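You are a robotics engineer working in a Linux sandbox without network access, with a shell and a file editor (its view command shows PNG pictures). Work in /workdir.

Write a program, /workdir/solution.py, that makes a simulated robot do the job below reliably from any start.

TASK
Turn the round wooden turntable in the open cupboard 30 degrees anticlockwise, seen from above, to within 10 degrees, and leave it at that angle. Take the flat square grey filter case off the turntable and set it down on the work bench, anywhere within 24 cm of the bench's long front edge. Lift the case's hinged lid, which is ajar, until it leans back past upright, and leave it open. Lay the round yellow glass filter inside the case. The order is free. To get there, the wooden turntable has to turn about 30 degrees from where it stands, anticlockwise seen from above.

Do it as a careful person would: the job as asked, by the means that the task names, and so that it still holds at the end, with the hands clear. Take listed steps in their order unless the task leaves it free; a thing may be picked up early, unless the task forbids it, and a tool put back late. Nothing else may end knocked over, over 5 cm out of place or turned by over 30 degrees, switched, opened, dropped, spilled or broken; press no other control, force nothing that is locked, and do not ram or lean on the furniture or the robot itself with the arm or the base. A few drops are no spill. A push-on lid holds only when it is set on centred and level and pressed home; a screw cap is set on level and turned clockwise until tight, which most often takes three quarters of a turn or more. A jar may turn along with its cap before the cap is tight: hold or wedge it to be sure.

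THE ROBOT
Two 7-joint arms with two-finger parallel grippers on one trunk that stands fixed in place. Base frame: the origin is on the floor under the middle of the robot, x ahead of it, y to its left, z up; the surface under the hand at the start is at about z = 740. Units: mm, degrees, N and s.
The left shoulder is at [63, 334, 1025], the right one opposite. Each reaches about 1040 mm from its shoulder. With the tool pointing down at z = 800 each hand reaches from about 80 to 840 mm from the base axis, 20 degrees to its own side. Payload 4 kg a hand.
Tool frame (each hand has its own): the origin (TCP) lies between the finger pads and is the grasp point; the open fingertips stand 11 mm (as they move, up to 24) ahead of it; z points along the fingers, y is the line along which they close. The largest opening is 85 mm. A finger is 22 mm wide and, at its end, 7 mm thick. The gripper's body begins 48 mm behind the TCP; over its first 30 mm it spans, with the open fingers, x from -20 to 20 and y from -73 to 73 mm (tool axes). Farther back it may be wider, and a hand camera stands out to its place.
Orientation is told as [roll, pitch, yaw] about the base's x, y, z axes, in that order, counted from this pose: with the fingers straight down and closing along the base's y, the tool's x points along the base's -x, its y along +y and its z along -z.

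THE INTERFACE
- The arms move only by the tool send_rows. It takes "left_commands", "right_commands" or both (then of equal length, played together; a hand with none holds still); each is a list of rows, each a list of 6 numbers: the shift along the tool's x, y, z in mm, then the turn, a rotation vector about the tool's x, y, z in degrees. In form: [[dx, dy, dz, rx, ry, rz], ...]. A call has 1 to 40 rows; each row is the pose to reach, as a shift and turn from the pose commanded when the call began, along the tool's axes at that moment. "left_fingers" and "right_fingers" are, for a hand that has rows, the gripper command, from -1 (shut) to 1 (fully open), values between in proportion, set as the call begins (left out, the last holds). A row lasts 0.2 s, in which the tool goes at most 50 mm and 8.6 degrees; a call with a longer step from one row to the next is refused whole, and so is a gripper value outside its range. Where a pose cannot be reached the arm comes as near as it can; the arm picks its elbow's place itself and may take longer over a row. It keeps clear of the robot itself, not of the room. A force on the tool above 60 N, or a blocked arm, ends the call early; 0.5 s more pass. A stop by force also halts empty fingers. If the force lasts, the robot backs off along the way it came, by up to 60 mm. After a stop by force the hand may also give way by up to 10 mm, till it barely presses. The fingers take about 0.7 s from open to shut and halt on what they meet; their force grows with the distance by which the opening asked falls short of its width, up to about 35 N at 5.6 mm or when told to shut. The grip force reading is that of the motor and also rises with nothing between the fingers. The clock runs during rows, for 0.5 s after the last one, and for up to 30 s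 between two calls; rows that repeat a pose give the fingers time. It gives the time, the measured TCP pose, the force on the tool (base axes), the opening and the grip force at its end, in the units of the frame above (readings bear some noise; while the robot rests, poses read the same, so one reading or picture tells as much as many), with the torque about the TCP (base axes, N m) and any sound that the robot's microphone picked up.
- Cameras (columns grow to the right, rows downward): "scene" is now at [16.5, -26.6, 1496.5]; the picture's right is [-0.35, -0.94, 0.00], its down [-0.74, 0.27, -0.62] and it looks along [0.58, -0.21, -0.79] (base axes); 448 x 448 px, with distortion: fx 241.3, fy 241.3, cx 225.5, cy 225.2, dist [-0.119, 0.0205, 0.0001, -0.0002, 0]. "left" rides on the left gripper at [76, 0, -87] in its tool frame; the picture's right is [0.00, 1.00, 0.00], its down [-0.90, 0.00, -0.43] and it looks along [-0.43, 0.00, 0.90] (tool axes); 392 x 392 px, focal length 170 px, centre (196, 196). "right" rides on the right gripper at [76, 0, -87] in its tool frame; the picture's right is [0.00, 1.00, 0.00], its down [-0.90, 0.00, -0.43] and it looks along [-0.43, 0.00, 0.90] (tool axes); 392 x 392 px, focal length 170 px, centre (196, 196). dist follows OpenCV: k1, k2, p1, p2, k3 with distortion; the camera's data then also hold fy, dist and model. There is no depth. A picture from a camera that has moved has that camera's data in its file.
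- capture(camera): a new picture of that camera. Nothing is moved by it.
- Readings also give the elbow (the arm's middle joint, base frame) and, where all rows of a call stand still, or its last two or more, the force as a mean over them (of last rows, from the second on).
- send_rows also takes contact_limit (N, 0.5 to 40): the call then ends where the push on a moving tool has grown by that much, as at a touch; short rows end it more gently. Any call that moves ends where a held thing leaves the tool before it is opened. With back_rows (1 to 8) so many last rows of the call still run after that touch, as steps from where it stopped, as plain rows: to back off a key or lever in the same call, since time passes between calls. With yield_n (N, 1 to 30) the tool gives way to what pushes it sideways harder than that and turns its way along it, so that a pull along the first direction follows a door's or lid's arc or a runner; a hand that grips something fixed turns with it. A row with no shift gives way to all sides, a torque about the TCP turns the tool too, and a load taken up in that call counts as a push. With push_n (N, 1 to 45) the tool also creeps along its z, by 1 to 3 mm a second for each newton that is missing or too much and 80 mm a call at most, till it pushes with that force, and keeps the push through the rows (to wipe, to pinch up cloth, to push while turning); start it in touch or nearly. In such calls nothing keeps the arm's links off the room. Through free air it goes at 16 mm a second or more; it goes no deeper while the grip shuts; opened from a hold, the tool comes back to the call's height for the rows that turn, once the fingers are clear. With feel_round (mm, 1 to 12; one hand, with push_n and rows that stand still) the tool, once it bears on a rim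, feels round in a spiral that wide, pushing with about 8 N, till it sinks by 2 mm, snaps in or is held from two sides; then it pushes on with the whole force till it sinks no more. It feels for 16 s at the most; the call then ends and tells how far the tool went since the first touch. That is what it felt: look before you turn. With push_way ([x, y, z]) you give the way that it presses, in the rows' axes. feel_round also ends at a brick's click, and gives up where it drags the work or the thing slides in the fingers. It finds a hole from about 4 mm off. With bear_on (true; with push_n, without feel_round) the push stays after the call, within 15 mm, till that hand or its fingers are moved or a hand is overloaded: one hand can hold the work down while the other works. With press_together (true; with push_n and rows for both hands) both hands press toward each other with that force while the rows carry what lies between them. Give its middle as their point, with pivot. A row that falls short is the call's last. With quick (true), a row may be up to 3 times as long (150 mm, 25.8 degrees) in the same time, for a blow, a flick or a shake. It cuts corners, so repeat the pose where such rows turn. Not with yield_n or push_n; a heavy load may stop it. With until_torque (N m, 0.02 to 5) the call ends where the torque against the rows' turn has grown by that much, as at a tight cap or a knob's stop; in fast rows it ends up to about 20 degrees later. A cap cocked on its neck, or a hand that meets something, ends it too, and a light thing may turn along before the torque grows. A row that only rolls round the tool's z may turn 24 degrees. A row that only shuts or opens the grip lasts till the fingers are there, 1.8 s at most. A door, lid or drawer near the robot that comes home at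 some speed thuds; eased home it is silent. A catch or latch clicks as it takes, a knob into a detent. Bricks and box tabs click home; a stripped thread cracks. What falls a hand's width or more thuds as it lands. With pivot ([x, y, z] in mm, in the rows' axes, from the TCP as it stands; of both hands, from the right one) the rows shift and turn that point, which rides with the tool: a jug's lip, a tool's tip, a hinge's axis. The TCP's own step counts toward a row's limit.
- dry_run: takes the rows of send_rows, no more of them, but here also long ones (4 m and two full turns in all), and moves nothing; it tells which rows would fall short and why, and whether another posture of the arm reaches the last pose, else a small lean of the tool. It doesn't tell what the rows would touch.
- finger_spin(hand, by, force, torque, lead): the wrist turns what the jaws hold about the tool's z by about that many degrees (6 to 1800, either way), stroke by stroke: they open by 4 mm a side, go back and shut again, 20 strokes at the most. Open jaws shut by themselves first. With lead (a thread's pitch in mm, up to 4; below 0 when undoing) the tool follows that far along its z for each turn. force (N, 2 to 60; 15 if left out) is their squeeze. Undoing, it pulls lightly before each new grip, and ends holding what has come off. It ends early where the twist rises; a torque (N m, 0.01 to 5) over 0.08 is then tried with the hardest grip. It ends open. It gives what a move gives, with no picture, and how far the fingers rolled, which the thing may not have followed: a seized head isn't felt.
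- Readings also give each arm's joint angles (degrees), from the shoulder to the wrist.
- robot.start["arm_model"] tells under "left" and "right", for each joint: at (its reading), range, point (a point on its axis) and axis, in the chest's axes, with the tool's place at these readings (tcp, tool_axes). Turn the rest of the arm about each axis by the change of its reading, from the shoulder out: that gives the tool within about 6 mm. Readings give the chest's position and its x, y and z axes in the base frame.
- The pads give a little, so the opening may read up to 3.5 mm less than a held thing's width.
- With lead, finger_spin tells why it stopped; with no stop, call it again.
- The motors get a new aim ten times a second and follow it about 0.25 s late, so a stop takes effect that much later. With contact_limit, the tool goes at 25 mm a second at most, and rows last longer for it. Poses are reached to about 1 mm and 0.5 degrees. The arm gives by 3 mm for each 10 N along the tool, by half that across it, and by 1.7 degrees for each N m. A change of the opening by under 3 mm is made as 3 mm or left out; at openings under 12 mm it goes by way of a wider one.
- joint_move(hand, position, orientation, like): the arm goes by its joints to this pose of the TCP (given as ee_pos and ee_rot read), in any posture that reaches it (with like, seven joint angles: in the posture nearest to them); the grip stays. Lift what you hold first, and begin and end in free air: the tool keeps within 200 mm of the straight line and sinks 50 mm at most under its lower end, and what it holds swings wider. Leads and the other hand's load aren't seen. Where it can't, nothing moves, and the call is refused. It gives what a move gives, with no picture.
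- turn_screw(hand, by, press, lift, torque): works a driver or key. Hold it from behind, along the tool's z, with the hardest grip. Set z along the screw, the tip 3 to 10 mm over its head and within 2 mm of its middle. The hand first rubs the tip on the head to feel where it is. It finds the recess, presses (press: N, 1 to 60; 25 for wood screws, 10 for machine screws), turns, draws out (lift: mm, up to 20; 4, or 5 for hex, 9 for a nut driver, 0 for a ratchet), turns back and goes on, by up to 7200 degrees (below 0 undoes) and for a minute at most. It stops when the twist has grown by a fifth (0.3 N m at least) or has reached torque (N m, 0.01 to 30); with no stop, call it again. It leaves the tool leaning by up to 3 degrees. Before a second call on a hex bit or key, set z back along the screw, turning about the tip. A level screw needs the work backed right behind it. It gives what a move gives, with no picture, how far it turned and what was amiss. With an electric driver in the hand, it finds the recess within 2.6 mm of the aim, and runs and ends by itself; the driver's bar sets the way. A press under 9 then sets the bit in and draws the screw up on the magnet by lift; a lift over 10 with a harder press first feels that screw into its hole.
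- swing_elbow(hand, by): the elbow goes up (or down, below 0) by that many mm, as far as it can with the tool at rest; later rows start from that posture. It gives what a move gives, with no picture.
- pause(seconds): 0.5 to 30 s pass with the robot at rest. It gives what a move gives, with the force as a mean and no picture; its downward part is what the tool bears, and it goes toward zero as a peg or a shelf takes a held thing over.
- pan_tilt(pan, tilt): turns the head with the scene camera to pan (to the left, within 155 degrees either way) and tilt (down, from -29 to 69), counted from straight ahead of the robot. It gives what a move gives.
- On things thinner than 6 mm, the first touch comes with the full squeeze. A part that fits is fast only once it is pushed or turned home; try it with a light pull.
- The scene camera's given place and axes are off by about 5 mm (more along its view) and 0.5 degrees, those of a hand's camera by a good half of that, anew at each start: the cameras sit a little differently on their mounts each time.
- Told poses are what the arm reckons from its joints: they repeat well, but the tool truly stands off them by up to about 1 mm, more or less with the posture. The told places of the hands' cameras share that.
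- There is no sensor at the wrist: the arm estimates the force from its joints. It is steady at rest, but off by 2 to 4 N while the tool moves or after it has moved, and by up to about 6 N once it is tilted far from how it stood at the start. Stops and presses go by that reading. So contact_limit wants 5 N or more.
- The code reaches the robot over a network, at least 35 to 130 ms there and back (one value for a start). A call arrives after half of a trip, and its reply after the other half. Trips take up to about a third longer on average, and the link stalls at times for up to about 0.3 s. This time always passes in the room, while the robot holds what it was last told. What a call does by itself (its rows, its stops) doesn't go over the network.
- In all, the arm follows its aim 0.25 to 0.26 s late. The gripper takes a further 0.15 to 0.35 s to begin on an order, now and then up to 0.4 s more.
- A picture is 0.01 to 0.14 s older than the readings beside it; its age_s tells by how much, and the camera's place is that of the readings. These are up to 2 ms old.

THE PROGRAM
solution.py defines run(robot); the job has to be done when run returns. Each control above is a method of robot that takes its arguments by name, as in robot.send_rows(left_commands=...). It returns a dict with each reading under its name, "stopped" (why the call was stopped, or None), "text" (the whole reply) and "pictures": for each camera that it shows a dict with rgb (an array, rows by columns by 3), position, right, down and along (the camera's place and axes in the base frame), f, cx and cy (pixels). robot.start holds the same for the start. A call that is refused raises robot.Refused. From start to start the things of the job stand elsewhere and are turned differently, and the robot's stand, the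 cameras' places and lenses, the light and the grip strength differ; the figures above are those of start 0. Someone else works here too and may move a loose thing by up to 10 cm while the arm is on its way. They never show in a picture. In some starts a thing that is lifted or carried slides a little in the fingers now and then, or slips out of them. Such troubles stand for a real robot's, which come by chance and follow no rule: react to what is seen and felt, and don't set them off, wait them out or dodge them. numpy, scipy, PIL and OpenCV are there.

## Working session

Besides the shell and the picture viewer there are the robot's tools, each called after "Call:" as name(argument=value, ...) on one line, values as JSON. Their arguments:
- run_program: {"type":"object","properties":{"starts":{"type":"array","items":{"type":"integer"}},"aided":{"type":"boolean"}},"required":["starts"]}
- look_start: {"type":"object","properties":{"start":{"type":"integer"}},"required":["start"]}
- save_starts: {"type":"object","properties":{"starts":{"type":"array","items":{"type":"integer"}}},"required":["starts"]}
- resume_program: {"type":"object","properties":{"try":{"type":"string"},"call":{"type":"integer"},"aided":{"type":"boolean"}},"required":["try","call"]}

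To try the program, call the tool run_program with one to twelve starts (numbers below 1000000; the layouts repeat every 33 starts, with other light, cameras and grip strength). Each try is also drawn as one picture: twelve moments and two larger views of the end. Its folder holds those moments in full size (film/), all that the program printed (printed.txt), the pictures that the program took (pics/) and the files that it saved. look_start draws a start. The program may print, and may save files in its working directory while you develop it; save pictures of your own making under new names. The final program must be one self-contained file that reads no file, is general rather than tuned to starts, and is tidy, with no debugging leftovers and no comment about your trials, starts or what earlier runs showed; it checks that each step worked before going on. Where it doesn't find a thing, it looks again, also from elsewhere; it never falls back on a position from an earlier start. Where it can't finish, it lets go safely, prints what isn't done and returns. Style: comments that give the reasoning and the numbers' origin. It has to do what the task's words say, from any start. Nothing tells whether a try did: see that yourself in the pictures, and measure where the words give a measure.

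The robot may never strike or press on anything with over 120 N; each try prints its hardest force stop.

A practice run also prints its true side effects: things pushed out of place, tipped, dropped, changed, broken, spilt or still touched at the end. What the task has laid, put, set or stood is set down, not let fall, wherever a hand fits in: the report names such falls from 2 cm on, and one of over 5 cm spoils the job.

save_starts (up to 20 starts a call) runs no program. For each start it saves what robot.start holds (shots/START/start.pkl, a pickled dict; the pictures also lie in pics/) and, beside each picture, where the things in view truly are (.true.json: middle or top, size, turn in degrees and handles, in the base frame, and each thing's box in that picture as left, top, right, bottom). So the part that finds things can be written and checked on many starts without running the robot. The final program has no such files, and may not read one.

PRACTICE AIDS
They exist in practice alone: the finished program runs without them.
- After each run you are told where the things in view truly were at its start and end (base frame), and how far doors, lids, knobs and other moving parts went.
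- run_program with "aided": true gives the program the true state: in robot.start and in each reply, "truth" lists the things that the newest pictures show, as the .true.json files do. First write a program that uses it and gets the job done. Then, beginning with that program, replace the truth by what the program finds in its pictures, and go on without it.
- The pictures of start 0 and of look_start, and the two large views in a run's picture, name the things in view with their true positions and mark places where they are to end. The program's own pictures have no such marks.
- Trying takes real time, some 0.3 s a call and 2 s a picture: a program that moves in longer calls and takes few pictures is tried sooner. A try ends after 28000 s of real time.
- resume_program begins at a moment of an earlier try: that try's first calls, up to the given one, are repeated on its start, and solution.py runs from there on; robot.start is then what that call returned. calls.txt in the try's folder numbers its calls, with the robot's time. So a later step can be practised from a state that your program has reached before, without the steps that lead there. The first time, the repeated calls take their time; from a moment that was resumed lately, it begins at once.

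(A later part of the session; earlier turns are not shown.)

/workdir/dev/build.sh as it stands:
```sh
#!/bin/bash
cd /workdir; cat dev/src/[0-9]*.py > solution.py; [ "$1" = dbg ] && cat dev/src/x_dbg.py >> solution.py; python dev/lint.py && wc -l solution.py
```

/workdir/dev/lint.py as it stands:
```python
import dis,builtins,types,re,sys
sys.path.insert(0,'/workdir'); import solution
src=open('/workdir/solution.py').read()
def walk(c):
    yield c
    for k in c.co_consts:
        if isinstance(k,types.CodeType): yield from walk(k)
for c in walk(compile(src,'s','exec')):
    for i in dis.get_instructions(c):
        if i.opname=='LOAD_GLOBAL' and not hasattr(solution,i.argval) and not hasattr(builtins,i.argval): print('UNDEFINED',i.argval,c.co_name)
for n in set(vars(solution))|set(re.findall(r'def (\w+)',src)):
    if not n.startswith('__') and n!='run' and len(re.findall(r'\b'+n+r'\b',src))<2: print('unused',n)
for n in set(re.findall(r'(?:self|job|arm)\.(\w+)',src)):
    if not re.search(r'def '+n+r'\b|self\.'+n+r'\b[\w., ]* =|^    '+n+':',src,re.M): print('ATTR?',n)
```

View /workdir/runs/103_start382/film.png

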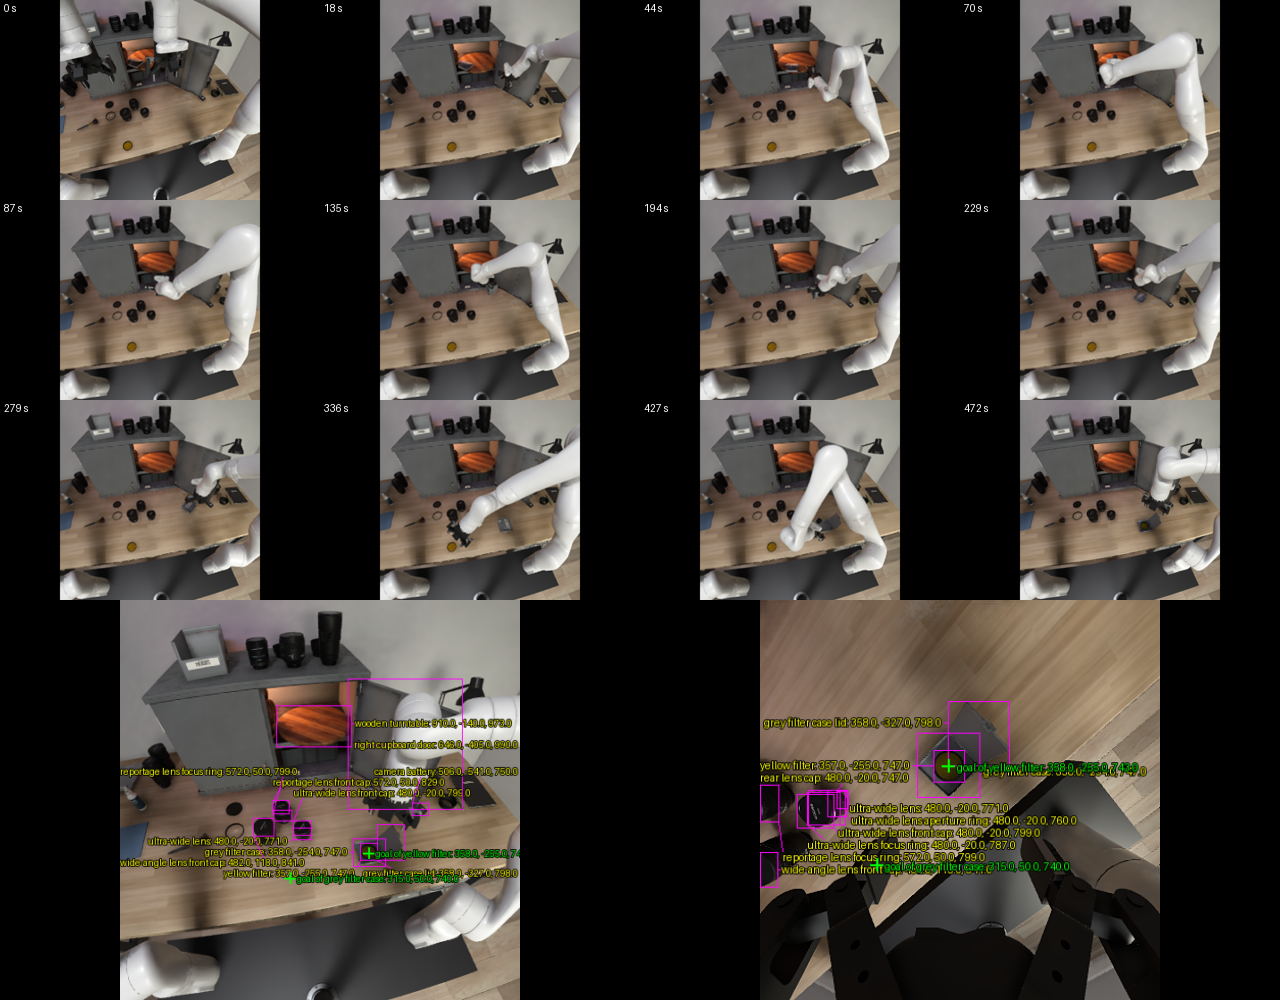

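```bash
cd /workdir && dev/build.sh && cmp solution.py dev/final_candidate_9.py && echo plain && cp -r dev/src dev/src_104
```

```text
ATTR? pop
ATTR? get
1805 solution.py
plain
```

Call:
run_program(starts=[383,384,385,387,388,389,390,391,392,393,396,397])

```text
start 383: the program ran to its end; ended at 206 s after 90 calls; force stops 0; side effects: none; picture: runs/104_start383/film.png
truly, at the start (base frame, mm): wooden turntable middle [910.0, -190.0, 973.0], turned to -0.0 degrees (shut 0.0, open 360.0); grey filter case middle [834.0, -85.0, 990.0], turned -135.0 degrees; bench front strip top [315.0, 0.0, 740.0], turned -90.0 degrees; grey filter case lid middle [838.0, -88.0, 1020.0], turned to 24.6 degrees (shut 0.0, open 125.0); yellow filter middle [373.0, 120.0, 743.0], turned 79.0 degrees; grey filter case top [835.0, -85.0, 986.0], turned -135.0 degrees; wide-angle lens front cap middle [482.0, 68.0, 841.0], turned -70.0 degrees; cupboard wing latch middle [540.0, -545.0, 1172.0], turned to 90.0 degrees (shut 0.0, open 90.0); wide-angle lens focus ring middle [482.0, 68.0, 804.0], turned to 0.0 degrees (shut 0.0, open 120.0); wide-angle lens middle [482.0, 68.0, 792.0], turned -70.0 degrees; reportage lens front cap middle [572.0, 0.0, 829.0], turned -82.0 degrees
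truly, at the end (base frame, mm): wooden turntable middle [910.0, -190.0, 973.0], turned to 29.8 degrees (shut 0.0, open 360.0); grey filter case middle [359.0, -257.0, 747.0], turned -180.0 degrees; bench front strip top [315.0, 0.0, 740.0], turned -90.0 degrees; grey filter case lid middle [359.0, -330.0, 798.0], turned to 118.0 degrees (shut 0.0, open 125.0); yellow filter middle [359.0, -258.0, 747.0], turned 169.0 degrees; grey filter case top [359.0, -258.0, 743.0], turned -180.0 degrees; ultra-wide lens front cap middle [480.0, -70.0, 799.0], turned -115.0 degrees; ultra-wide lens focus ring middle [480.0, -70.0, 787.0], turned to 0.0 degrees (shut 0.0, open 120.0); ultra-wide lens middle [480.0, -70.0, 771.0], turned -115.0 degrees; ultra-wide lens aperture ring middle [480.0, -70.0, 760.0], turned to 0.0 degrees (shut 0.0, open 51.0); right cupboard door middle [646.0, -455.0, 990.0], turned to 128.0 degrees (shut 0.0, open 128.0); cupboard wing latch middle [540.0, -545.0, 1172.0], turned to 90.0 degrees (shut 0.0, open 90.0); wide-angle lens front cap middle [482.0, 68.0, 841.0], turned -70.0 degrees; reportage lens front cap middle [572.0, 0.0, 829.0], turned -82.0 degrees; wide-angle lens focus ring middle [482.0, 68.0, 804.0], turned to 0.0 degrees (shut 0.0, open 120.0); reportage lens focus ring middle [572.0, 0.0, 799.0], turned to 0.0 degrees (shut 0.0, open 120.0)
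truly, parts that move: wooden turntable turns from 0 (shut) to 360 (open) degrees: -0 at the start, -0 to 29.8 on the way, 29.8 at the end; grey filter case lid turns from 0 (shut) to 125 (open) degrees: 24.6 at the start, 24.2 to 118 on the way, 118 at the end; cupboard wing latch turns from 0 (shut) to 90 (open) degrees: 90 at the start, 90 to 90 on the way, 90 at the end; wide-angle lens focus ring turns from 0 (shut) to 120 (open) degrees: 0 at the start, 0 to 0 on the way, 0 at the end; right cupboard door turns from 0 (shut) to 128 (open) degrees: 128 at the start, 128 to 128 on the way, 128 at the end; telephoto lens aperture ring turns from 0 (shut) to 51 (open) degrees: 0 at the start, 0 to 0 on the way, 0 at the end; telephoto lens focus ring turns from 0 (shut) to 120 (open) degrees: 0 at the start, 0 to 0 on the way, 0 at the end; portrait lens focus ring turns from 0 (shut) to 120 (open) degrees: 0 at the start, 0 to 0 on the way, 0 at the end
Done: turntable at 30 degrees, lid at 121 degrees.

start 384: the program ran to its end; ended at 216 s after 95 calls; force stops 0; side effects: none; picture: runs/104_start384/film.png
truly, at the start (base frame, mm): wooden turntable middle [960.0, -190.0, 973.0], turned to -0.0 degrees (shut 0.0, open 360.0); grey filter case middle [884.0, -85.0, 990.0], turned -135.0 degrees; bench front strip top [365.0, 0.0, 740.0], turned -90.0 degrees; grey filter case lid middle [888.0, -88.0, 1020.0], turned to 24.6 degrees (shut 0.0, open 125.0); yellow filter middle [342.0, 70.0, 743.0], turned -71.0 degrees; grey filter case top [885.0, -85.0, 986.0], turned -135.0 degrees; wide-angle lens front cap middle [532.0, 68.0, 841.0], turned -70.0 degrees; cupboard wing latch middle [590.0, -545.0, 1172.0], turned to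 90.0 degrees (shut 0.0, open 90.0)
truly, at the end (base frame, mm): wooden turntable middle [960.0, -190.0, 973.0], turned to 29.1 degrees (shut 0.0, open 360.0); grey filter case middle [407.0, -258.0, 747.0], turned 180.0 degrees; bench front strip top [365.0, 0.0, 740.0], turned -90.0 degrees; grey filter case lid middle [407.0, -332.0, 798.0], turned to 118.3 degrees (shut 0.0, open 125.0); yellow filter middle [407.0, -261.0, 747.0], turned -71.0 degrees; grey filter case top [407.0, -259.0, 743.0], turned 180.0 degrees; ultra-wide lens front cap middle [530.0, -70.0, 799.0], turned -115.0 degrees; ultra-wide lens focus ring middle [530.0, -70.0, 787.0], turned to 0.0 degrees (shut 0.0, open 120.0); ultra-wide lens middle [530.0, -70.0, 771.0], turned -115.0 degrees; ultra-wide lens aperture ring middle [530.0, -70.0, 760.0], turned to 0.0 degrees (shut 0.0, open 51.0); right cupboard door middle [696.0, -455.0, 990.0], turned to 128.0 degrees (shut 0.0, open 128.0); wide-angle lens front cap middle [532.0, 68.0, 841.0], turned -70.0 degrees; reportage lens front cap middle [622.0, 0.0, 829.0], turned -82.0 degrees; wide-angle lens focus ring middle [532.0, 68.0, 804.0], turned to 0.0 degrees (shut 0.0, open 120.0); reportage lens focus ring middle [622.0, 0.0, 799.0], turned to 0.0 degrees (shut 0.0, open 120.0); wide-angle lens middle [532.0, 68.0, 792.0], turned -70.0 degrees
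truly, parts that move: wooden turntable turns from 0 (shut) to 360 (open) degrees: -0 at the start, -0.2 to 29.1 on the way, 29.1 at the end; grey filter case lid turns from 0 (shut) to 125 (open) degrees: 24.6 at the start, 24 to 118.6 on the way, 118.3 at the end; cupboard wing latch turns from 0 (shut) to 90 (open) degrees: 90 at the start, 90 to 90 on the way, 90 at the end; right cupboard door turns from 0 (shut) to 128 (open) degrees: 128 at the start, 128 to 128 on the way, 128 at the end; telephoto lens aperture ring turns from 0 (shut) to 51 (open) degrees: 0 at the start, 0 to 0 on the way, 0 at the end; telephoto lens focus ring turns from 0 (shut) to 120 (open) degrees: 0 at the start, 0 to 0 on the way, 0 at the end; ultra-wide lens focus ring turns from 0 (shut) to 120 (open) degrees: 0 at the start, 0 to 0 on the way, 0 at the end; portrait lens focus ring turns from 0 (shut) to 120 (open) degrees: 0 at the start, 0 to 0 on the way, 0 at the end
Done: turntable at 29 degrees, lid at 122 degrees.

start 385: the program ran to its end; ended at 216 s after 93 calls; force stops 0; side effects: none; picture: runs/104_start385/film.png
truly, at the start (base frame, mm): wooden turntable middle [910.0, -140.0, 973.0], turned to -0.0 degrees (shut 0.0, open 360.0); grey filter case middle [834.0, -35.0, 990.0], turned -135.0 degrees; bench front strip top [315.0, 50.0, 740.0], turned -90.0 degrees; grey filter case lid middle [838.0, -38.0, 1020.0], turned to 24.6 degrees (shut 0.0, open 125.0); yellow filter middle [374.0, 85.0, 743.0], turned 153.0 degrees; grey filter case top [835.0, -35.0, 986.0], turned -135.0 degrees; cupboard wing latch middle [540.0, -495.0, 1172.0], turned to 90.0 degrees (shut 0.0, open 90.0); wide-angle lens front cap middle [482.0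, 118.0, 841.0], turned -70.0 degrees; wide-angle lens focus ring middle [482.0, 118.0, 804.0], turned to 0.0 degrees (shut 0.0, open 120.0); wide-angle lens middle [482.0, 118.0, 792.0], turned -70.0 degrees; right cupboard door middle [646.0, -405.0, 990.0], turned to 128.0 degrees (shut 0.0, open 128.0)
truly, at the end (base frame, mm): wooden turntable middle [910.0, -140.0, 973.0], turned to 29.3 degrees (shut 0.0, open 360.0); grey filter case middle [354.0, -258.0, 747.0], turned -180.0 degrees; bench front strip top [315.0, 50.0, 740.0], turned -90.0 degrees; grey filter case lid middle [355.0, -331.0, 797.0], turned to 118.5 degrees (shut 0.0, open 125.0); yellow filter middle [355.0, -258.0, 747.0], turned -117.0 degrees; grey filter case top [354.0, -259.0, 743.0], turned -180.0 degrees; ultra-wide lens front cap middle [480.0, -20.0, 799.0], turned -115.0 degrees; right cupboard door middle [646.0, -405.0, 990.0], turned to 128.0 degrees (shut 0.0, open 128.0); ultra-wide lens focus ring middle [480.0, -20.0, 787.0], turned to 0.0 degrees (shut 0.0, open 120.0); ultra-wide lens middle [480.0, -20.0, 771.0], turned -115.0 degrees; ultra-wide lens aperture ring middle [480.0, -20.0, 760.0], turned to 0.0 degrees (shut 0.0, open 51.0); reportage lens front cap middle [572.0, 50.0, 829.0], turned -82.0 degrees; camera battery middle [506.0, -541.0, 750.0], turned -70.0 degrees; wide-angle lens front cap middle [482.0, 118.0, 841.0], turned -70.0 degrees
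truly, parts that move: wooden turntable turns from 0 (shut) to 360 (open) degrees: -0 at the start, -0 to 29.3 on the way, 29.3 at the end; grey filter case lid turns from 0 (shut) to 125 (open) degrees: 24.6 at the start, 23.7 to 118.7 on the way, 118.5 at the end; cupboard wing latch turns from 0 (shut) to 90 (open) degrees: 90 at the start, 90 to 90 on the way, 90 at the end; wide-angle lens focus ring turns from 0 (shut) to 120 (open) degrees: 0 at the start, 0 to 0 on the way, 0 at the end; right cupboard door turns from 0 (shut) to 128 (open) degrees: 128 at the start, 128 to 128 on the way, 128 at the end; telephoto lens aperture ring turns from 0 (shut) to 51 (open) degrees: 0 at the start, 0 to 0 on the way, 0 at the end; telephoto lens focus ring turns from 0 (shut) to 120 (open) degrees: 0 at the start, 0 to 0 on the way, 0 at the end; ultra-wide lens focus ring turns from 0 (shut) to 120 (open) degrees: 0 at the start, 0 to 0 on the way, 0 at the end
Done: turntable at 29 degrees, lid at 120 degrees.

start 387: the program ran to its end; ended at 210 s after 92 calls; force stops 0; side effects: none; picture: runs/104_start387/film.png
truly, at the start (base frame, mm): wooden turntable middle [960.0, -190.0, 973.0], turned to -0.0 degrees (shut 0.0, open 360.0); grey filter case middle [884.0, -84.0, 990.0], turned -135.0 degrees; bench front strip top [365.0, 0.0, 740.0], turned -90.0 degrees; grey filter case lid middle [888.0, -88.0, 1020.0], turned to 24.6 degrees (shut 0.0, open 125.0); yellow filter middle [347.0, 80.0, 743.0], turned 160.0 degrees; grey filter case top [885.0, -85.0, 986.0], turned -135.0 degrees; wide-angle lens front cap middle [532.0, 68.0, 841.0], turned -70.0 degrees; wide-angle lens focus ring middle [532.0, 68.0, 804.0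], turned to 0.0 degrees (shut 0.0, open 120.0); wide-angle lens middle [532.0, 68.0, 792.0], turned -70.0 degrees
truly, at the end (base frame, mm): wooden turntable middle [960.0, -189.0, 973.0], turned to 30.3 degrees (shut 0.0, open 360.0); grey filter case middle [403.0, -257.0, 747.0], turned -179.0 degrees; bench front strip top [365.0, 0.0, 740.0], turned -90.0 degrees; grey filter case lid middle [404.0, -330.0, 797.0], turned to 118.5 degrees (shut 0.0, open 125.0); yellow filter middle [403.0, -260.0, 747.0], turned 160.0 degrees; grey filter case top [403.0, -258.0, 743.0], turned -179.0 degrees; ultra-wide lens front cap middle [530.0, -70.0, 799.0], turned -115.0 degrees; ultra-wide lens focus ring middle [530.0, -70.0, 787.0], turned to 0.0 degrees (shut 0.0, open 120.0); ultra-wide lens middle [530.0, -70.0, 771.0], turned -115.0 degrees; ultra-wide lens aperture ring middle [530.0, -70.0, 760.0], turned to 0.0 degrees (shut 0.0, open 51.0); right cupboard door middle [696.0, -455.0, 990.0], turned to 128.0 degrees (shut 0.0, open 128.0); wide-angle lens front cap middle [532.0, 68.0, 841.0], turned -70.0 degrees; reportage lens front cap middle [622.0, 0.0, 829.0], turned -82.0 degrees; wide-angle lens focus ring middle [532.0, 68.0, 804.0], turned to 0.0 degrees (shut 0.0, open 120.0); reportage lens focus ring middle [622.0, 0.0, 799.0], turned to 0.0 degrees (shut 0.0, open 120.0); wide-angle lens middle [532.0, 68.0, 792.0], turned -70.0 degrees
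truly, parts that move: wooden turntable turns from 0 (shut) to 360 (open) degrees: -0 at the start, -0 to 30.3 on the way, 30.3 at the end; grey filter case lid turns from 0 (shut) to 125 (open) degrees: 24.6 at the start, 23.9 to 118.5 on the way, 118.5 at the end; wide-angle lens focus ring turns from 0 (shut) to 120 (open) degrees: 0 at the start, 0 to 0 on the way, 0 at the end; cupboard wing latch turns from 0 (shut) to 90 (open) degrees: 90 at the start, 90 to 90 on the way, 90 at the end; right cupboard door turns from 0 (shut) to 128 (open) degrees: 128 at the start, 128 to 128 on the way, 128 at the end; telephoto lens aperture ring turns from 0 (shut) to 51 (open) degrees: 0 at the start, 0 to 0 on the way, 0 at the end; telephoto lens focus ring turns from 0 (shut) to 120 (open) degrees: 0 at the start, 0 to 0 on the way, 0 at the end; portrait lens focus ring turns from 0 (shut) to 120 (open) degrees: 0 at the start, 0 to 0 on the way, 0 at the end
Done: turntable at 30 degrees, lid at 125 degrees.

start 388: the program ran to its end; ended at 312 s after 149 calls; force stops 0; side effects: none; picture: runs/104_start388/film.png
truly, at the start (base frame, mm): wooden turntable middle [910.0, -240.0, 973.0], turned to -0.0 degrees (shut 0.0, open 360.0); grey filter case middle [834.0, -135.0, 990.0], turned -135.0 degrees; bench front strip top [315.0, -50.0, 740.0], turned -90.0 degrees; grey filter case lid middle [838.0, -138.0, 1020.0], turned to 24.6 degrees (shut 0.0, open 125.0); yellow filter middle [371.0, 10.0, 743.0], turned 104.0 degrees; grey filter case top [835.0, -135.0, 986.0], turned -135.0 degrees; wide-angle lens front cap middle [482.0, 18.0, 841.0], turned -70.0 degrees; wide-angle lens focus ring middle [482.0, 18.0, 804.0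], turned to 0.0 degrees (shut 0.0, open 120.0); wide-angle lens middle [482.0, 18.0, 792.0], turned -70.0 degrees; ultra-wide lens front cap middle [480.0, -120.0, 799.0], turned -115.0 degrees
truly, at the end (base frame, mm): wooden turntable middle [910.0, -240.0, 973.0], turned to 29.1 degrees (shut 0.0, open 360.0); grey filter case middle [351.0, -260.0, 747.0], turned 180.0 degrees; bench front strip top [315.0, -50.0, 740.0], turned -90.0 degrees; grey filter case lid middle [351.0, -269.0, 784.0], turned to 34.2 degrees (shut 0.0, open 125.0); yellow filter middle [371.0, 10.0, 743.0], turned 104.0 degrees; grey filter case top [351.0, -261.0, 743.0], turned 180.0 degrees; ultra-wide lens front cap middle [480.0, -120.0, 799.0], turned -115.0 degrees; ultra-wide lens focus ring middle [480.0, -120.0, 787.0], turned to 0.0 degrees (shut 0.0, open 120.0); ultra-wide lens middle [480.0, -120.0, 771.0], turned -115.0 degrees; ultra-wide lens aperture ring middle [480.0, -120.0, 760.0], turned to 0.0 degrees (shut 0.0, open 51.0); wide-angle lens front cap middle [482.0, 18.0, 841.0], turned -70.0 degrees; reportage lens front cap middle [572.0, -50.0, 829.0], turned -82.0 degrees; wide-angle lens focus ring middle [482.0, 18.0, 804.0], turned to 0.0 degrees (shut 0.0, open 120.0); wide-angle lens middle [482.0, 18.0, 792.0], turned -70.0 degrees; reportage lens focus ring middle [572.0, -50.0, 799.0], turned to 0.0 degrees (shut 0.0, open 120.0); reportage lens middle [572.0, -50.0, 786.0], turned -82.0 degrees
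truly, parts that move: wooden turntable turns from 0 (shut) to 360 (open) degrees: -0 at the start, -0 to 29.1 on the way, 29.1 at the end; grey filter case lid turns from 0 (shut) to 125 (open) degrees: 24.6 at the start, 24.6 to 34.4 on the way, 34.2 at the end; wide-angle lens focus ring turns from 0 (shut) to 120 (open) degrees: 0 at the start, 0 to 0 on the way, 0 at the end; cupboard wing latch turns from 0 (shut) to 90 (open) degrees: 90 at the start, 90 to 90 on the way, 90 at the end; right cupboard door turns from 0 (shut) to 128 (open) degrees: 128 at the start, 128 to 128 on the way, 128 at the end; ultra-wide lens focus ring turns from 0 (shut) to 120 (open) degrees: 0 at the start, 0 to 0 on the way, 0 at the end; portrait lens focus ring turns from 0 (shut) to 120 (open) degrees: 0 at the start, 0 to 0 on the way, 0 at the end; left cupboard door turns from 0 (shut) to 125 (open) degrees: 0 at the start, 0 to 0 on the way, 0 at the end
setting the case on the bench: stopped in row 32 (right hand): the held thing left the tool; the commanded pose is now the measured one
setting the case on the bench: the case is no longer where it was
setting the case on the bench: the case is no longer where it was
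setting the case on the bench: the case is no longer where it was
setting the case on the bench: the case is no longer where it was
setting the case on the bench: the case is no longer where it was
Not done: setting the case on the bench, opening the lid, laying the filter in the case

start 389: the program ran to its end; ended at 284 s after 127 calls; force stops 0; side effects: none; picture: runs/104_start389/film.png
truly, at the start (base frame, mm): wooden turntable middle [960.0, -190.0, 973.0], turned to -0.0 degrees (shut 0.0, open 360.0); grey filter case middle [884.0, -85.0, 990.0], turned -135.0 degrees; bench front strip top [365.0, 0.0, 740.0], turned -90.0 degrees; grey filter case lid middle [888.0, -88.0, 1020.0], turned to 24.6 degrees (shut 0.0, open 125.0); yellow filter middle [330.0, 106.0, 743.0], turned 22.0 degrees; grey filter case top [885.0, -85.0, 986.0], turned -135.0 degrees; wide-angle lens front cap middle [532.0, 68.0, 841.0], turned -70.0 degrees; wide-angle lens focus ring middle [532.0, 68.0, 804.0], turned to 0.0 degrees (shut 0.0, open 120.0)
truly, at the end (base frame, mm): wooden turntable middle [960.0, -190.0, 973.0], turned to 29.1 degrees (shut 0.0, open 360.0); grey filter case middle [400.0, -258.0, 747.0], turned -165.0 degrees; bench front strip top [365.0, 0.0, 740.0], turned -90.0 degrees; grey filter case lid middle [418.0, -329.0, 797.0], turned to 118.3 degrees (shut 0.0, open 125.0); yellow filter middle [400.0, -260.0, 747.0], turned 26.0 degrees; grey filter case top [400.0, -259.0, 743.0], turned -165.0 degrees; ultra-wide lens front cap middle [530.0, -70.0, 799.0], turned -115.0 degrees; ultra-wide lens focus ring middle [530.0, -70.0, 787.0], turned to 0.0 degrees (shut 0.0, open 120.0); ultra-wide lens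 middle [530.0, -70.0, 771.0], turned -115.0 degrees; right cupboard door middle [696.0, -455.0, 990.0], turned to 128.0 degrees (shut 0.0, open 128.0); wide-angle lens front cap middle [532.0, 68.0, 841.0], turned -70.0 degrees; reportage lens front cap middle [622.0, 0.0, 829.0], turned -82.0 degrees; wide-angle lens focus ring middle [532.0, 68.0, 804.0], turned to 0.0 degrees (shut 0.0, open 120.0); reportage lens focus ring middle [622.0, 0.0, 799.0], turned to 0.0 degrees (shut 0.0, open 120.0); wide-angle lens middle [532.0, 68.0, 792.0], turned -70.0 degrees; reportage lens middle [622.0, 0.0, 786.0], turned -82.0 degrees
truly, parts that move: wooden turntable turns from 0 (shut) to 360 (open) degrees: -0 at the start, -0 to 29.1 on the way, 29.1 at the end; grey filter case lid turns from 0 (shut) to 125 (open) degrees: 24.6 at the start, 24 to 118.6 on the way, 118.3 at the end; wide-angle lens focus ring turns from 0 (shut) to 120 (open) degrees: 0 at the start, 0 to 0 on the way, 0 at the end; right cupboard door turns from 0 (shut) to 128 (open) degrees: 128 at the start, 128 to 128 on the way, 128 at the end; cupboard wing latch turns from 0 (shut) to 90 (open) degrees: 90 at the start, 90 to 90 on the way, 90 at the end; ultra-wide lens focus ring turns from 0 (shut) to 120 (open) degrees: 0 at the start, 0 to 0 on the way, 0 at the end; left cupboard door turns from 0 (shut) to 125 (open) degrees: 0 at the start, 0 to 0 on the way, 0 at the end; macro lens aperture ring turns from 0 (shut) to 60 (open) degrees: 0 at the start, 0 to 0 on the way, 0 at the end
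setting the case on the bench: stopped in row 8 (right hand): the held thing left the tool; the commanded pose is now the measured one
setting the case on the bench: the case is no longer where it was
Done: turntable at 30 degrees, lid at 125 degrees.

start 390: the program ran to its end; ended at 221 s after 96 calls; force stops 0; side effects: none; picture: runs/104_start390/film.png
truly, at the start (base frame, mm): wooden turntable middle [960.0, -140.0, 973.0], turned to -0.0 degrees (shut 0.0, open 360.0); grey filter case middle [884.0, -35.0, 990.0], turned -135.0 degrees; bench front strip top [365.0, 50.0, 740.0], turned -90.0 degrees; grey filter case lid middle [888.0, -38.0, 1020.0], turned to 24.6 degrees (shut 0.0, open 125.0); yellow filter middle [369.0, 167.0, 743.0], turned 83.0 degrees; grey filter case top [885.0, -35.0, 986.0], turned -135.0 degrees; wide-angle lens front cap middle [532.0, 118.0, 841.0], turned -70.0 degrees; cupboard wing latch middle [590.0, -495.0, 1172.0], turned to 90.0 degrees (shut 0.0, open 90.0); wide-angle lens focus ring middle [532.0, 118.0, 804.0], turned to 0.0 degrees (shut 0.0, open 120.0)
truly, at the end (base frame, mm): wooden turntable middle [960.0, -140.0, 973.0], turned to 29.1 degrees (shut 0.0, open 360.0); grey filter case middle [405.0, -259.0, 747.0], turned 180.0 degrees; bench front strip top [365.0, 50.0, 740.0], turned -90.0 degrees; grey filter case lid middle [405.0, -332.0, 798.0], turned to 118.0 degrees (shut 0.0, open 125.0); yellow filter middle [405.0, -262.0, 747.0], turned 79.0 degrees; grey filter case top [405.0, -260.0, 743.0], turned 180.0 degrees; ultra-wide lens front cap middle [530.0, -20.0, 799.0], turned -115.0 degrees; right cupboard door middle [696.0, -405.0, 990.0],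 turned to 128.0 degrees (shut 0.0, open 128.0); ultra-wide lens focus ring middle [530.0, -20.0, 787.0], turned to 0.0 degrees (shut 0.0, open 120.0); ultra-wide lens middle [530.0, -20.0, 771.0], turned -115.0 degrees; ultra-wide lens aperture ring middle [530.0, -20.0, 760.0], turned to 0.0 degrees (shut 0.0, open 51.0); rear lens cap middle [530.0, -20.0, 747.0], turned -115.0 degrees; reportage lens front cap middle [622.0, 50.0, 829.0], turned -82.0 degrees; camera battery middle [556.0, -541.0, 750.0], turned -70.0 degrees; wide-angle lens front cap middle [532.0, 118.0, 841.0], turned -70.0 degrees
truly, parts that move: wooden turntable turns from 0 (shut) to 360 (open) degrees: -0 at the start, -0 to 29.1 on the way, 29.1 at the end; grey filter case lid turns from 0 (shut) to 125 (open) degrees: 24.6 at the start, 24.4 to 118.1 on the way, 118 at the end; cupboard wing latch turns from 0 (shut) to 90 (open) degrees: 90 at the start, 90 to 90 on the way, 90 at the end; wide-angle lens focus ring turns from 0 (shut) to 120 (open) degrees: 0 at the start, 0 to 0 on the way, 0 at the end; right cupboard door turns from 0 (shut) to 128 (open) degrees: 128 at the start, 128 to 128 on the way, 128 at the end; telephoto lens aperture ring turns from 0 (shut) to 51 (open) degrees: 0 at the start, 0 to 0 on the way, 0 at the end; telephoto lens focus ring turns from 0 (shut) to 120 (open) degrees: 0 at the start, 0 to 0 on the way, 0 at the end; ultra-wide lens focus ring turns from 0 (shut) to 120 (open) degrees: 0 at the start, 0 to 0 on the way, 0 at the end
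Done: turntable at 29 degrees, lid at 122 degrees.

start 391: the program ran to its end; ended at 352 s after 166 calls; force stops 0; side effects: none; picture: runs/104_start391/film.png
truly, at the start (base frame, mm): wooden turntable middle [910.0, -190.0, 973.0], turned to -0.0 degrees (shut 0.0, open 360.0); grey filter case middle [834.0, -84.0, 990.0], turned -135.0 degrees; bench front strip top [315.0, 0.0, 740.0], turned -90.0 degrees; grey filter case lid middle [838.0, -88.0, 1020.0], turned to 24.6 degrees (shut 0.0, open 125.0); yellow filter middle [351.0, 114.0, 743.0], turned 72.0 degrees; grey filter case top [835.0, -85.0, 986.0], turned -135.0 degrees; wide-angle lens front cap middle [482.0, 68.0, 841.0], turned -70.0 degrees; cupboard wing latch middle [540.0, -545.0, 1172.0], turned to 90.0 degrees (shut 0.0, open 90.0); wide-angle lens focus ring middle [482.0, 68.0, 804.0], turned to 0.0 degrees (shut 0.0, open 120.0); wide-angle lens middle [482.0, 68.0, 792.0], turned -70.0 degrees
truly, at the end (base frame, mm): wooden turntable middle [910.0, -190.0, 973.0], turned to 29.3 degrees (shut 0.0, open 360.0); grey filter case middle [358.0, -257.0, 747.0], turned 179.0 degrees; bench front strip top [315.0, 0.0, 740.0], turned -90.0 degrees; grey filter case lid middle [357.0, -330.0, 797.0], turned to 118.4 degrees (shut 0.0, open 125.0); yellow filter middle [359.0, -258.0, 747.0], turned 117.0 degrees; grey filter case top [358.0, -258.0, 743.0], turned 179.0 degrees; ultra-wide lens front cap middle [480.0, -70.0, 799.0], turned -115.0 degrees; ultra-wide lens focus ring middle [480.0, -70.0, 787.0], turned to 0.0 degrees (shut 0.0, open 120.0); ultra-wide lens middle [480.0, -70.0, 771.0], turned -115.0 degrees; ultra-wide lens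 aperture ring middle [480.0, -70.0, 760.0], turned to 0.0 degrees (shut 0.0, open 51.0); right cupboard door middle [646.0, -455.0, 990.0], turned to 128.0 degrees (shut 0.0, open 128.0); cupboard wing latch middle [540.0, -545.0, 1172.0], turned to 90.0 degrees (shut 0.0, open 90.0); wide-angle lens front cap middle [482.0, 68.0, 841.0], turned -70.0 degrees; reportage lens front cap middle [572.0, 0.0, 829.0], turned -82.0 degrees; wide-angle lens focus ring middle [482.0, 68.0, 804.0], turned to 0.0 degrees (shut 0.0, open 120.0); reportage lens focus ring middle [572.0, 0.0, 799.0], turned to 0.0 degrees (shut 0.0, open 120.0)
truly, parts that move: wooden turntable turns from 0 (shut) to 360 (open) degrees: -0 at the start, -0.1 to 29.3 on the way, 29.3 at the end; grey filter case lid turns from 0 (shut) to 125 (open) degrees: 24.6 at the start, 24.6 to 118.7 on the way, 118.4 at the end; cupboard wing latch turns from 0 (shut) to 90 (open) degrees: 90 at the start, 90 to 90 on the way, 90 at the end; wide-angle lens focus ring turns from 0 (shut) to 120 (open) degrees: 0 at the start, 0 to 0 on the way, 0 at the end; right cupboard door turns from 0 (shut) to 128 (open) degrees: 128 at the start, 128 to 128 on the way, 128 at the end; telephoto lens aperture ring turns from 0 (shut) to 51 (open) degrees: 0 at the start, 0 to 0 on the way, 0 at the end; telephoto lens focus ring turns from 0 (shut) to 120 (open) degrees: 0 at the start, 0 to 0 on the way, 0 at the end; ultra-wide lens focus ring turns from 0 (shut) to 120 (open) degrees: 0 at the start, 0 to 0 on the way, 0 at the end
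setting the case on the bench: stopped in row 1 (right hand): the held thing left the tool; the commanded pose is now the measured one
setting the case on the bench: the case is no longer where it was
setting the case on the bench: stopped in row 1 (right hand): the held thing left the tool; the commanded pose is now the measured one
Done: turntable at 30 degrees, lid at 120 degrees.

start 392: the program ran to its end; ended at 277 s after 120 calls; force stops 0; side effects: none; picture: runs/104_start392/film.png
truly, at the start (base frame, mm): wooden turntable middle [910.0, -240.0, 973.0], turned to -0.0 degrees (shut 0.0, open 360.0); grey filter case middle [834.0, -135.0, 990.0], turned -135.0 degrees; bench front strip top [315.0, -50.0, 740.0], turned -90.0 degrees; grey filter case lid middle [838.0, -138.0, 1020.0], turned to 24.6 degrees (shut 0.0, open 125.0); yellow filter middle [356.0, 53.0, 743.0], turned 10.0 degrees; grey filter case top [835.0, -135.0, 986.0], turned -135.0 degrees; wide-angle lens front cap middle [482.0, 18.0, 841.0], turned -70.0 degrees; wide-angle lens focus ring middle [482.0, 18.0, 804.0], turned to 0.0 degrees (shut 0.0, open 120.0); wide-angle lens middle [482.0, 18.0, 792.0], turned -70.0 degrees; ultra-wide lens front cap middle [480.0, -120.0, 799.0], turned -115.0 degrees
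truly, at the end (base frame, mm): wooden turntable middle [910.0, -240.0, 973.0], turned to 29.0 degrees (shut 0.0, open 360.0); grey filter case middle [355.0, -259.0, 747.0], turned -179.0 degrees; bench front strip top [315.0, -50.0, 740.0], turned -90.0 degrees; grey filter case lid middle [356.0, -332.0, 798.0], turned to 118.0 degrees (shut 0.0, open 125.0); yellow filter middle [356.0, -261.0, 747.0], turned 103.0 degrees; grey filter case top [355.0, -259.0, 743.0], turned -179.0 degrees; ultra-wide lens front cap middle [480.0, -120.0, 799.0], turned -115.0 degrees; ultra-wide lens focus ring middle [480.0, -120.0, 787.0], turned to 0.0 degrees (shut 0.0, open 120.0); ultra-wide lens middle [480.0, -120.0, 771.0], turned -115.0 degrees; ultra-wide lens aperture ring middle [480.0, -120.0, 760.0], turned to 0.0 degrees (shut 0.0, open 51.0); wide-angle lens front cap middle [482.0, 18.0, 841.0], turned -70.0 degrees; reportage lens front cap middle [572.0, -50.0, 829.0], turned -82.0 degrees; wide-angle lens focus ring middle [482.0, 18.0, 804.0], turned to 0.0 degrees (shut 0.0, open 120.0); wide-angle lens middle [482.0, 18.0, 792.0], turned -70.0 degrees; reportage lens focus ring middle [572.0, -50.0, 799.0], turned to 0.0 degrees (shut 0.0, open 120.0); reportage lens middle [572.0, -50.0, 786.0], turned -82.0 degrees
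truly, parts that move: wooden turntable turns from 0 (shut) to 360 (open) degrees: -0 at the start, -0 to 29 on the way, 29 at the end; grey filter case lid turns from 0 (shut) to 125 (open) degrees: 24.6 at the start, 21.5 to 118 on the way, 118 at the end; wide-angle lens focus ring turns from 0 (shut) to 120 (open) degrees: 0 at the start, 0 to 0 on the way, 0 at the end; cupboard wing latch turns from 0 (shut) to 90 (open) degrees: 90 at the start, 90 to 90 on the way, 90 at the end; right cupboard door turns from 0 (shut) to 128 (open) degrees: 128 at the start, 128 to 128 on the way, 128 at the end; portrait lens focus ring turns from 0 (shut) to 120 (open) degrees: 0 at the start, 0 to 0 on the way, 0 at the end; ultra-wide lens focus ring turns from 0 (shut) to 120 (open) degrees: 0 at the start, 0 to 0 on the way, 0 at the end; reportage lens focus ring turns from 0 (shut) to 120 (open) degrees: 0 at the start, 0 to 0 on the way, 0 at the end
opening the lid: the case is no longer where it was
Done: turntable at 29 degrees, lid at 119 degrees.

start 393: the program ran to its end; ended at 210 s after 92 calls; force stops 0; side effects: none; picture: runs/104_start393/film.png
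truly, at the start (base frame, mm): wooden turntable middle [910.0, -190.0, 973.0], turned to -0.0 degrees (shut 0.0, open 360.0); grey filter case middle [834.0, -84.0, 990.0], turned -135.0 degrees; bench front strip top [315.0, 0.0, 740.0], turned -90.0 degrees; grey filter case lid middle [838.0, -88.0, 1020.0], turned to 24.6 degrees (shut 0.0, open 125.0); yellow filter middle [268.0, 68.0, 743.0], turned -86.0 degrees; grey filter case top [835.0, -85.0, 986.0], turned -135.0 degrees; wide-angle lens front cap middle [482.0, 68.0, 841.0], turned -70.0 degrees; cupboard wing latch middle [540.0, -545.0, 1172.0], turned to 90.0 degrees (shut 0.0, open 90.0); wide-angle lens focus ring middle [482.0, 68.0, 804.0], turned to 0.0 degrees (shut 0.0, open 120.0); wide-angle lens middle [482.0, 68.0, 792.0], turned -70.0 degrees; reportage lens front cap middle [572.0, 0.0, 829.0], turned -82.0 degrees
truly, at the end (base frame, mm): wooden turntable middle [910.0, -190.0, 973.0], turned to 29.1 degrees (shut 0.0, open 360.0); grey filter case middle [357.0, -259.0, 747.0], turned -180.0 degrees; bench front strip top [315.0, 0.0, 740.0], turned -90.0 degrees; grey filter case lid middle [357.0, -332.0, 798.0], turned to 118.1 degrees (shut 0.0, open 125.0); yellow filter middle [355.0, -261.0, 747.0], turned -86.0 degrees; grey filter case top [357.0, -260.0, 743.0], turned -180.0 degrees; ultra-wide lens front cap middle [480.0, -70.0, 799.0], turned -115.0 degrees; ultra-wide lens focus ring middle [480.0, -70.0, 787.0], turned to 0.0 degrees (shut 0.0, open 120.0); ultra-wide lens middle [480.0, -70.0, 771.0], turned -115.0 degrees; ultra-wide lens aperture ring middle [480.0, -70.0, 760.0], turned to 0.0 degrees (shut 0.0, open 51.0); right cupboard door middle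 [646.0, -455.0, 990.0], turned to 128.0 degrees (shut 0.0, open 128.0); cupboard wing latch middle [540.0, -545.0, 1172.0], turned to 90.0 degrees (shut 0.0, open 90.0); wide-angle lens front cap middle [482.0, 68.0, 841.0], turned -70.0 degrees; reportage lens front cap middle [572.0, 0.0, 829.0], turned -82.0 degrees; wide-angle lens focus ring middle [482.0, 68.0, 804.0], turned to 0.0 degrees (shut 0.0, open 120.0); reportage lens focus ring middle [572.0, 0.0, 799.0], turned to 0.0 degrees (shut 0.0, open 120.0)
truly, parts that move: wooden turntable turns from 0 (shut) to 360 (open) degrees: -0 at the start, -0 to 29.1 on the way, 29.1 at the end; grey filter case lid turns from 0 (shut) to 125 (open) degrees: 24.6 at the start, 24.3 to 118.2 on the way, 118.1 at the end; cupboard wing latch turns from 0 (shut) to 90 (open) degrees: 90 at the start, 90 to 90 on the way, 90 at the end; wide-angle lens focus ring turns from 0 (shut) to 120 (open) degrees: 0 at the start, 0 to 0 on the way, 0 at the end; right cupboard door turns from 0 (shut) to 128 (open) degrees: 128 at the start, 128 to 128 on the way, 128 at the end; telephoto lens aperture ring turns from 0 (shut) to 51 (open) degrees: 0 at the start, 0 to 0 on the way, 0 at the end; portrait lens focus ring turns from 0 (shut) to 120 (open) degrees: 0 at the start, 0 to 0 on the way, 0 at the end; telephoto lens focus ring turns from 0 (shut) to 120 (open) degrees: 0 at the start, 0 to 0 on the way, 0 at the end
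Done: turntable at 29 degrees, lid at 122 degrees.

start 396: the program ran to its end; ended at 213 s after 93 calls; force stops 0; side effects: none; picture: runs/104_start396/film.png
truly, at the start (base frame, mm): wooden turntable middle [910.0, -190.0, 973.0], turned to -0.0 degrees (shut 0.0, open 360.0); grey filter case middle [834.0, -85.0, 990.0], turned -135.0 degrees; bench front strip top [315.0, 0.0, 740.0], turned -90.0 degrees; grey filter case lid middle [838.0, -88.0, 1020.0], turned to 24.6 degrees (shut 0.0, open 125.0); yellow filter middle [250.0, 65.0, 743.0], turned 54.0 degrees; grey filter case top [835.0, -85.0, 986.0], turned -135.0 degrees; wide-angle lens front cap middle [482.0, 68.0, 841.0], turned -70.0 degrees; cupboard wing latch middle [540.0, -545.0, 1172.0], turned to 90.0 degrees (shut 0.0, open 90.0); wide-angle lens focus ring middle [482.0, 68.0, 804.0], turned to 0.0 degrees (shut 0.0, open 120.0); wide-angle lens middle [482.0, 68.0, 792.0], turned -70.0 degrees; reportage lens front cap middle [572.0, 0.0, 829.0], turned -82.0 degrees; ultra-wide lens front cap middle [480.0, -70.0, 799.0], turned -115.0 degrees
truly, at the end (base frame, mm): wooden turntable middle [910.0, -190.0, 973.0], turned to 30.8 degrees (shut 0.0, open 360.0); grey filter case middle [356.0, -256.0, 747.0], turned 180.0 degrees; bench front strip top [315.0, 0.0, 740.0], turned -90.0 degrees; grey filter case lid middle [356.0, -330.0, 797.0], turned to 118.7 degrees (shut 0.0, open 125.0); yellow filter middle [356.0, -258.0, 747.0], turned 54.0 degrees; grey filter case top [356.0, -257.0, 743.0], turned 180.0 degrees; ultra-wide lens front cap middle [480.0, -70.0, 799.0], turned -115.0 degrees; ultra-wide lens focus ring middle [480.0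, -70.0, 787.0], turned to 0.0 degrees (shut 0.0, open 120.0); ultra-wide lens middle [480.0, -70.0, 771.0], turned -115.0 degrees; ultra-wide lens aperture ring middle [480.0, -70.0, 760.0], turned to 0.0 degrees (shut 0.0, open 51.0); right cupboard door middle [646.0, -455.0, 990.0], turned to 128.0 degrees (shut 0.0, open 128.0); cupboard wing latch middle [540.0, -545.0, 1172.0], turned to 90.0 degrees (shut 0.0, open 90.0); wide-angle lens front cap middle [482.0, 68.0, 841.0], turned -70.0 degrees; reportage lens front cap middle [572.0, 0.0, 829.0], turned -82.0 degrees; wide-angle lens focus ring middle [482.0, 68.0, 804.0], turned to 0.0 degrees (shut 0.0, open 120.0); reportage lens focus ring middle [572.0, 0.0, 799.0], turned to 0.0 degrees (shut 0.0, open 120.0)
truly, parts that move: wooden turntable turns from 0 (shut) to 360 (open) degrees: -0 at the start, -0 to 30.8 on the way, 30.8 at the end; grey filter case lid turns from 0 (shut) to 125 (open) degrees: 24.6 at the start, 24 to 118.7 on the way, 118.7 at the end; cupboard wing latch turns from 0 (shut) to 90 (open) degrees: 90 at the start, 90 to 90 on the way, 90 at the end; wide-angle lens focus ring turns from 0 (shut) to 120 (open) degrees: 0 at the start, 0 to 0 on the way, 0 at the end; right cupboard door turns from 0 (shut) to 128 (open) degrees: 128 at the start, 128 to 128 on the way, 128 at the end; portrait lens focus ring turns from 0 (shut) to 120 (open) degrees: 0 at the start, 0 to 0 on the way, 0 at the end; telephoto lens aperture ring turns from 0 (shut) to 51 (open) degrees: 0 at the start, 0 to 0 on the way, 0 at the end; left cupboard door turns from 0 (shut) to 125 (open) degrees: 0 at the start, 0 to 0 on the way, 0 at the end
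Done: turntable at 30 degrees, lid at 122 degrees.

start 397: the program ran to its end; ended at 212 s after 96 calls; force stops 0; side effects: none; picture: runs/104_start397/film.png
truly, at the start (base frame, mm): wooden turntable middle [960.0, -240.0, 973.0], turned to -0.0 degrees (shut 0.0, open 360.0); grey filter case middle [884.0, -135.0, 990.0], turned -135.0 degrees; bench front strip top [365.0, -50.0, 740.0], turned -90.0 degrees; grey filter case lid middle [888.0, -138.0, 1020.0], turned to 24.6 degrees (shut 0.0, open 125.0); yellow filter middle [300.0, 59.0, 743.0], turned -58.0 degrees; grey filter case top [885.0, -135.0, 986.0], turned -135.0 degrees; wide-angle lens front cap middle [532.0, 18.0, 841.0], turned -70.0 degrees; wide-angle lens focus ring middle [532.0, 18.0, 804.0], turned to 0.0 degrees (shut 0.0, open 120.0)
truly, at the end (base frame, mm): wooden turntable middle [960.0, -240.0, 973.0], turned to 29.0 degrees (shut 0.0, open 360.0); grey filter case middle [412.0, -257.0, 747.0], turned 179.0 degrees; bench front strip top [365.0, -50.0, 740.0], turned -90.0 degrees; grey filter case lid middle [411.0, -330.0, 797.0], turned to 118.3 degrees (shut 0.0, open 125.0); yellow filter middle [412.0, -259.0, 747.0], turned -58.0 degrees; grey filter case top [412.0, -258.0, 743.0], turned 179.0 degrees; ultra-wide lens front cap middle [530.0, -120.0, 799.0], turned -115.0 degrees; ultra-wide lens focus ring middle [530.0, -120.0, 787.0], turned to 0.0 degrees (shut 0.0, open 120.0); ultra-wide lens middle [530.0, -120.0, 771.0], turned -115.0 degrees; ultra-wide lens aperture ring middle [530.0, -120.0, 760.0], turned to 0.0 degrees (shut 0.0, open 51.0); wide-angle lens front cap middle [532.0, 18.0, 841.0], turned -70.0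 degrees; reportage lens front cap middle [622.0, -50.0, 829.0], turned -82.0 degrees; wide-angle lens focus ring middle [532.0, 18.0, 804.0], turned to 0.0 degrees (shut 0.0, open 120.0); wide-angle lens middle [532.0, 18.0, 792.0], turned -70.0 degrees; reportage lens focus ring middle [622.0, -50.0, 799.0], turned to 0.0 degrees (shut 0.0, open 120.0); reportage lens middle [622.0, -50.0, 786.0], turned -82.0 degrees
truly, parts that move: wooden turntable turns from 0 (shut) to 360 (open) degrees: -0 at the start, -0 to 29 on the way, 29 at the end; grey filter case lid turns from 0 (shut) to 125 (open) degrees: 24.6 at the start, 24.5 to 118.4 on the way, 118.3 at the end; wide-angle lens focus ring turns from 0 (shut) to 120 (open) degrees: 0 at the start, 0 to 0 on the way, 0 at the end; cupboard wing latch turns from 0 (shut) to 90 (open) degrees: 90 at the start, 90 to 90 on the way, 90 at the end; right cupboard door turns from 0 (shut) to 128 (open) degrees: 128 at the start, 128 to 128 on the way, 128 at the end; telephoto lens aperture ring turns from 0 (shut) to 51 (open) degrees: 0 at the start, 0 to 0 on the way, 0 at the end; ultra-wide lens focus ring turns from 0 (shut) to 120 (open) degrees: 0 at the start, 0 to 0 on the way, 0 at the end; portrait lens focus ring turns from 0 (shut) to 120 (open) degrees: 0 at the start, 0 to 0 on the way, 0 at the end
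Done: turntable at 29 degrees, lid at 124 degrees.
```

```bash
cd /workdir && cmp solution.py dev/final_candidate_9.py && grep -c . runs/104_start388/calls.txt && sed -n 30,90p runs/104_start388/calls.txt | tr '\n' ';' && echo && ls runs/104_start388/pics | grep png | tr '\n' ' '
```

```text
149
30 71.8 s send_rows;31 71.8 s capture;32 73.5 s send_rows;33 74.7 s send_rows;34 81.5 s send_rows;35 82.6 s send_rows;36 84.2 s send_rows;37 85.8 s send_rows;38 88.6 s joint_move;39 91.4 s joint_move;40 94.1 s joint_move;41 94.2 s capture;42 99.8 s joint_move;43 102.7 s joint_move;44 105.0 s joint_move;45 105.0 s capture;46 112.2 s send_rows;47 115.9 s joint_move;48 118.5 s joint_move;49 121.2 s joint_move;50 121.2 s capture;51 122.7 s send_rows;52 125.0 s send_rows;53 126.6 s send_rows;54 127.9 s send_rows;55 132.9 s send_rows;56 134.2 s send_rows;57 135.8 s send_rows;58 137.2 s send_rows;59 138.7 s joint_move;60 138.7 s capture;61 144.6 s joint_move;62 146.6 s joint_move;63 146.7 s capture;64 153.9 s send_rows;65 156.3 s joint_move;66 157.0 s send_rows;67 157.1 s capture;68 159.6 s send_rows;69 159.6 s capture;70 162.3 s send_rows;71 162.4 s capture;72 163.5 s send_rows;73 165.1 s send_rows;74 166.7 s send_rows;75 168.8 s joint_move;76 170.9 s joint_move;77 171.0 s capture;78 176.9 s joint_move;79 179.0 s joint_move;80 179.0 s capture;81 186.7 s send_rows;82 189.1 s joint_move;83 189.8 s send_rows;84 189.9 s capture;85 192.4 s send_rows;86 192.4 s capture;87 195.2 s send_rows;88 195.2 s capture;89 196.2 s send_rows;90 197.8 s send_rows;
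000_left.png 000_right.png 000_scene.png 004_right.png 006_scene.png 013_right.png 030_right.png 035_right.png 038_right.png 040_right.png 054_right.png 059_right.png 066_right.png 078_right.png 082_right.png 087_right.png 089_right.png 092_right.png 099_right.png 102_right.png 107_right.png 109_right.png 111_right.png 118_right.png 122_right.png 127_right.png 129_right.png 131_right.png 138_right.png 141_right.png 146_right.png 148_right.png 150_right.png 157_right.png 160_right.png 165_right.png 167_right.png 169_right.png 178_right.png 
```

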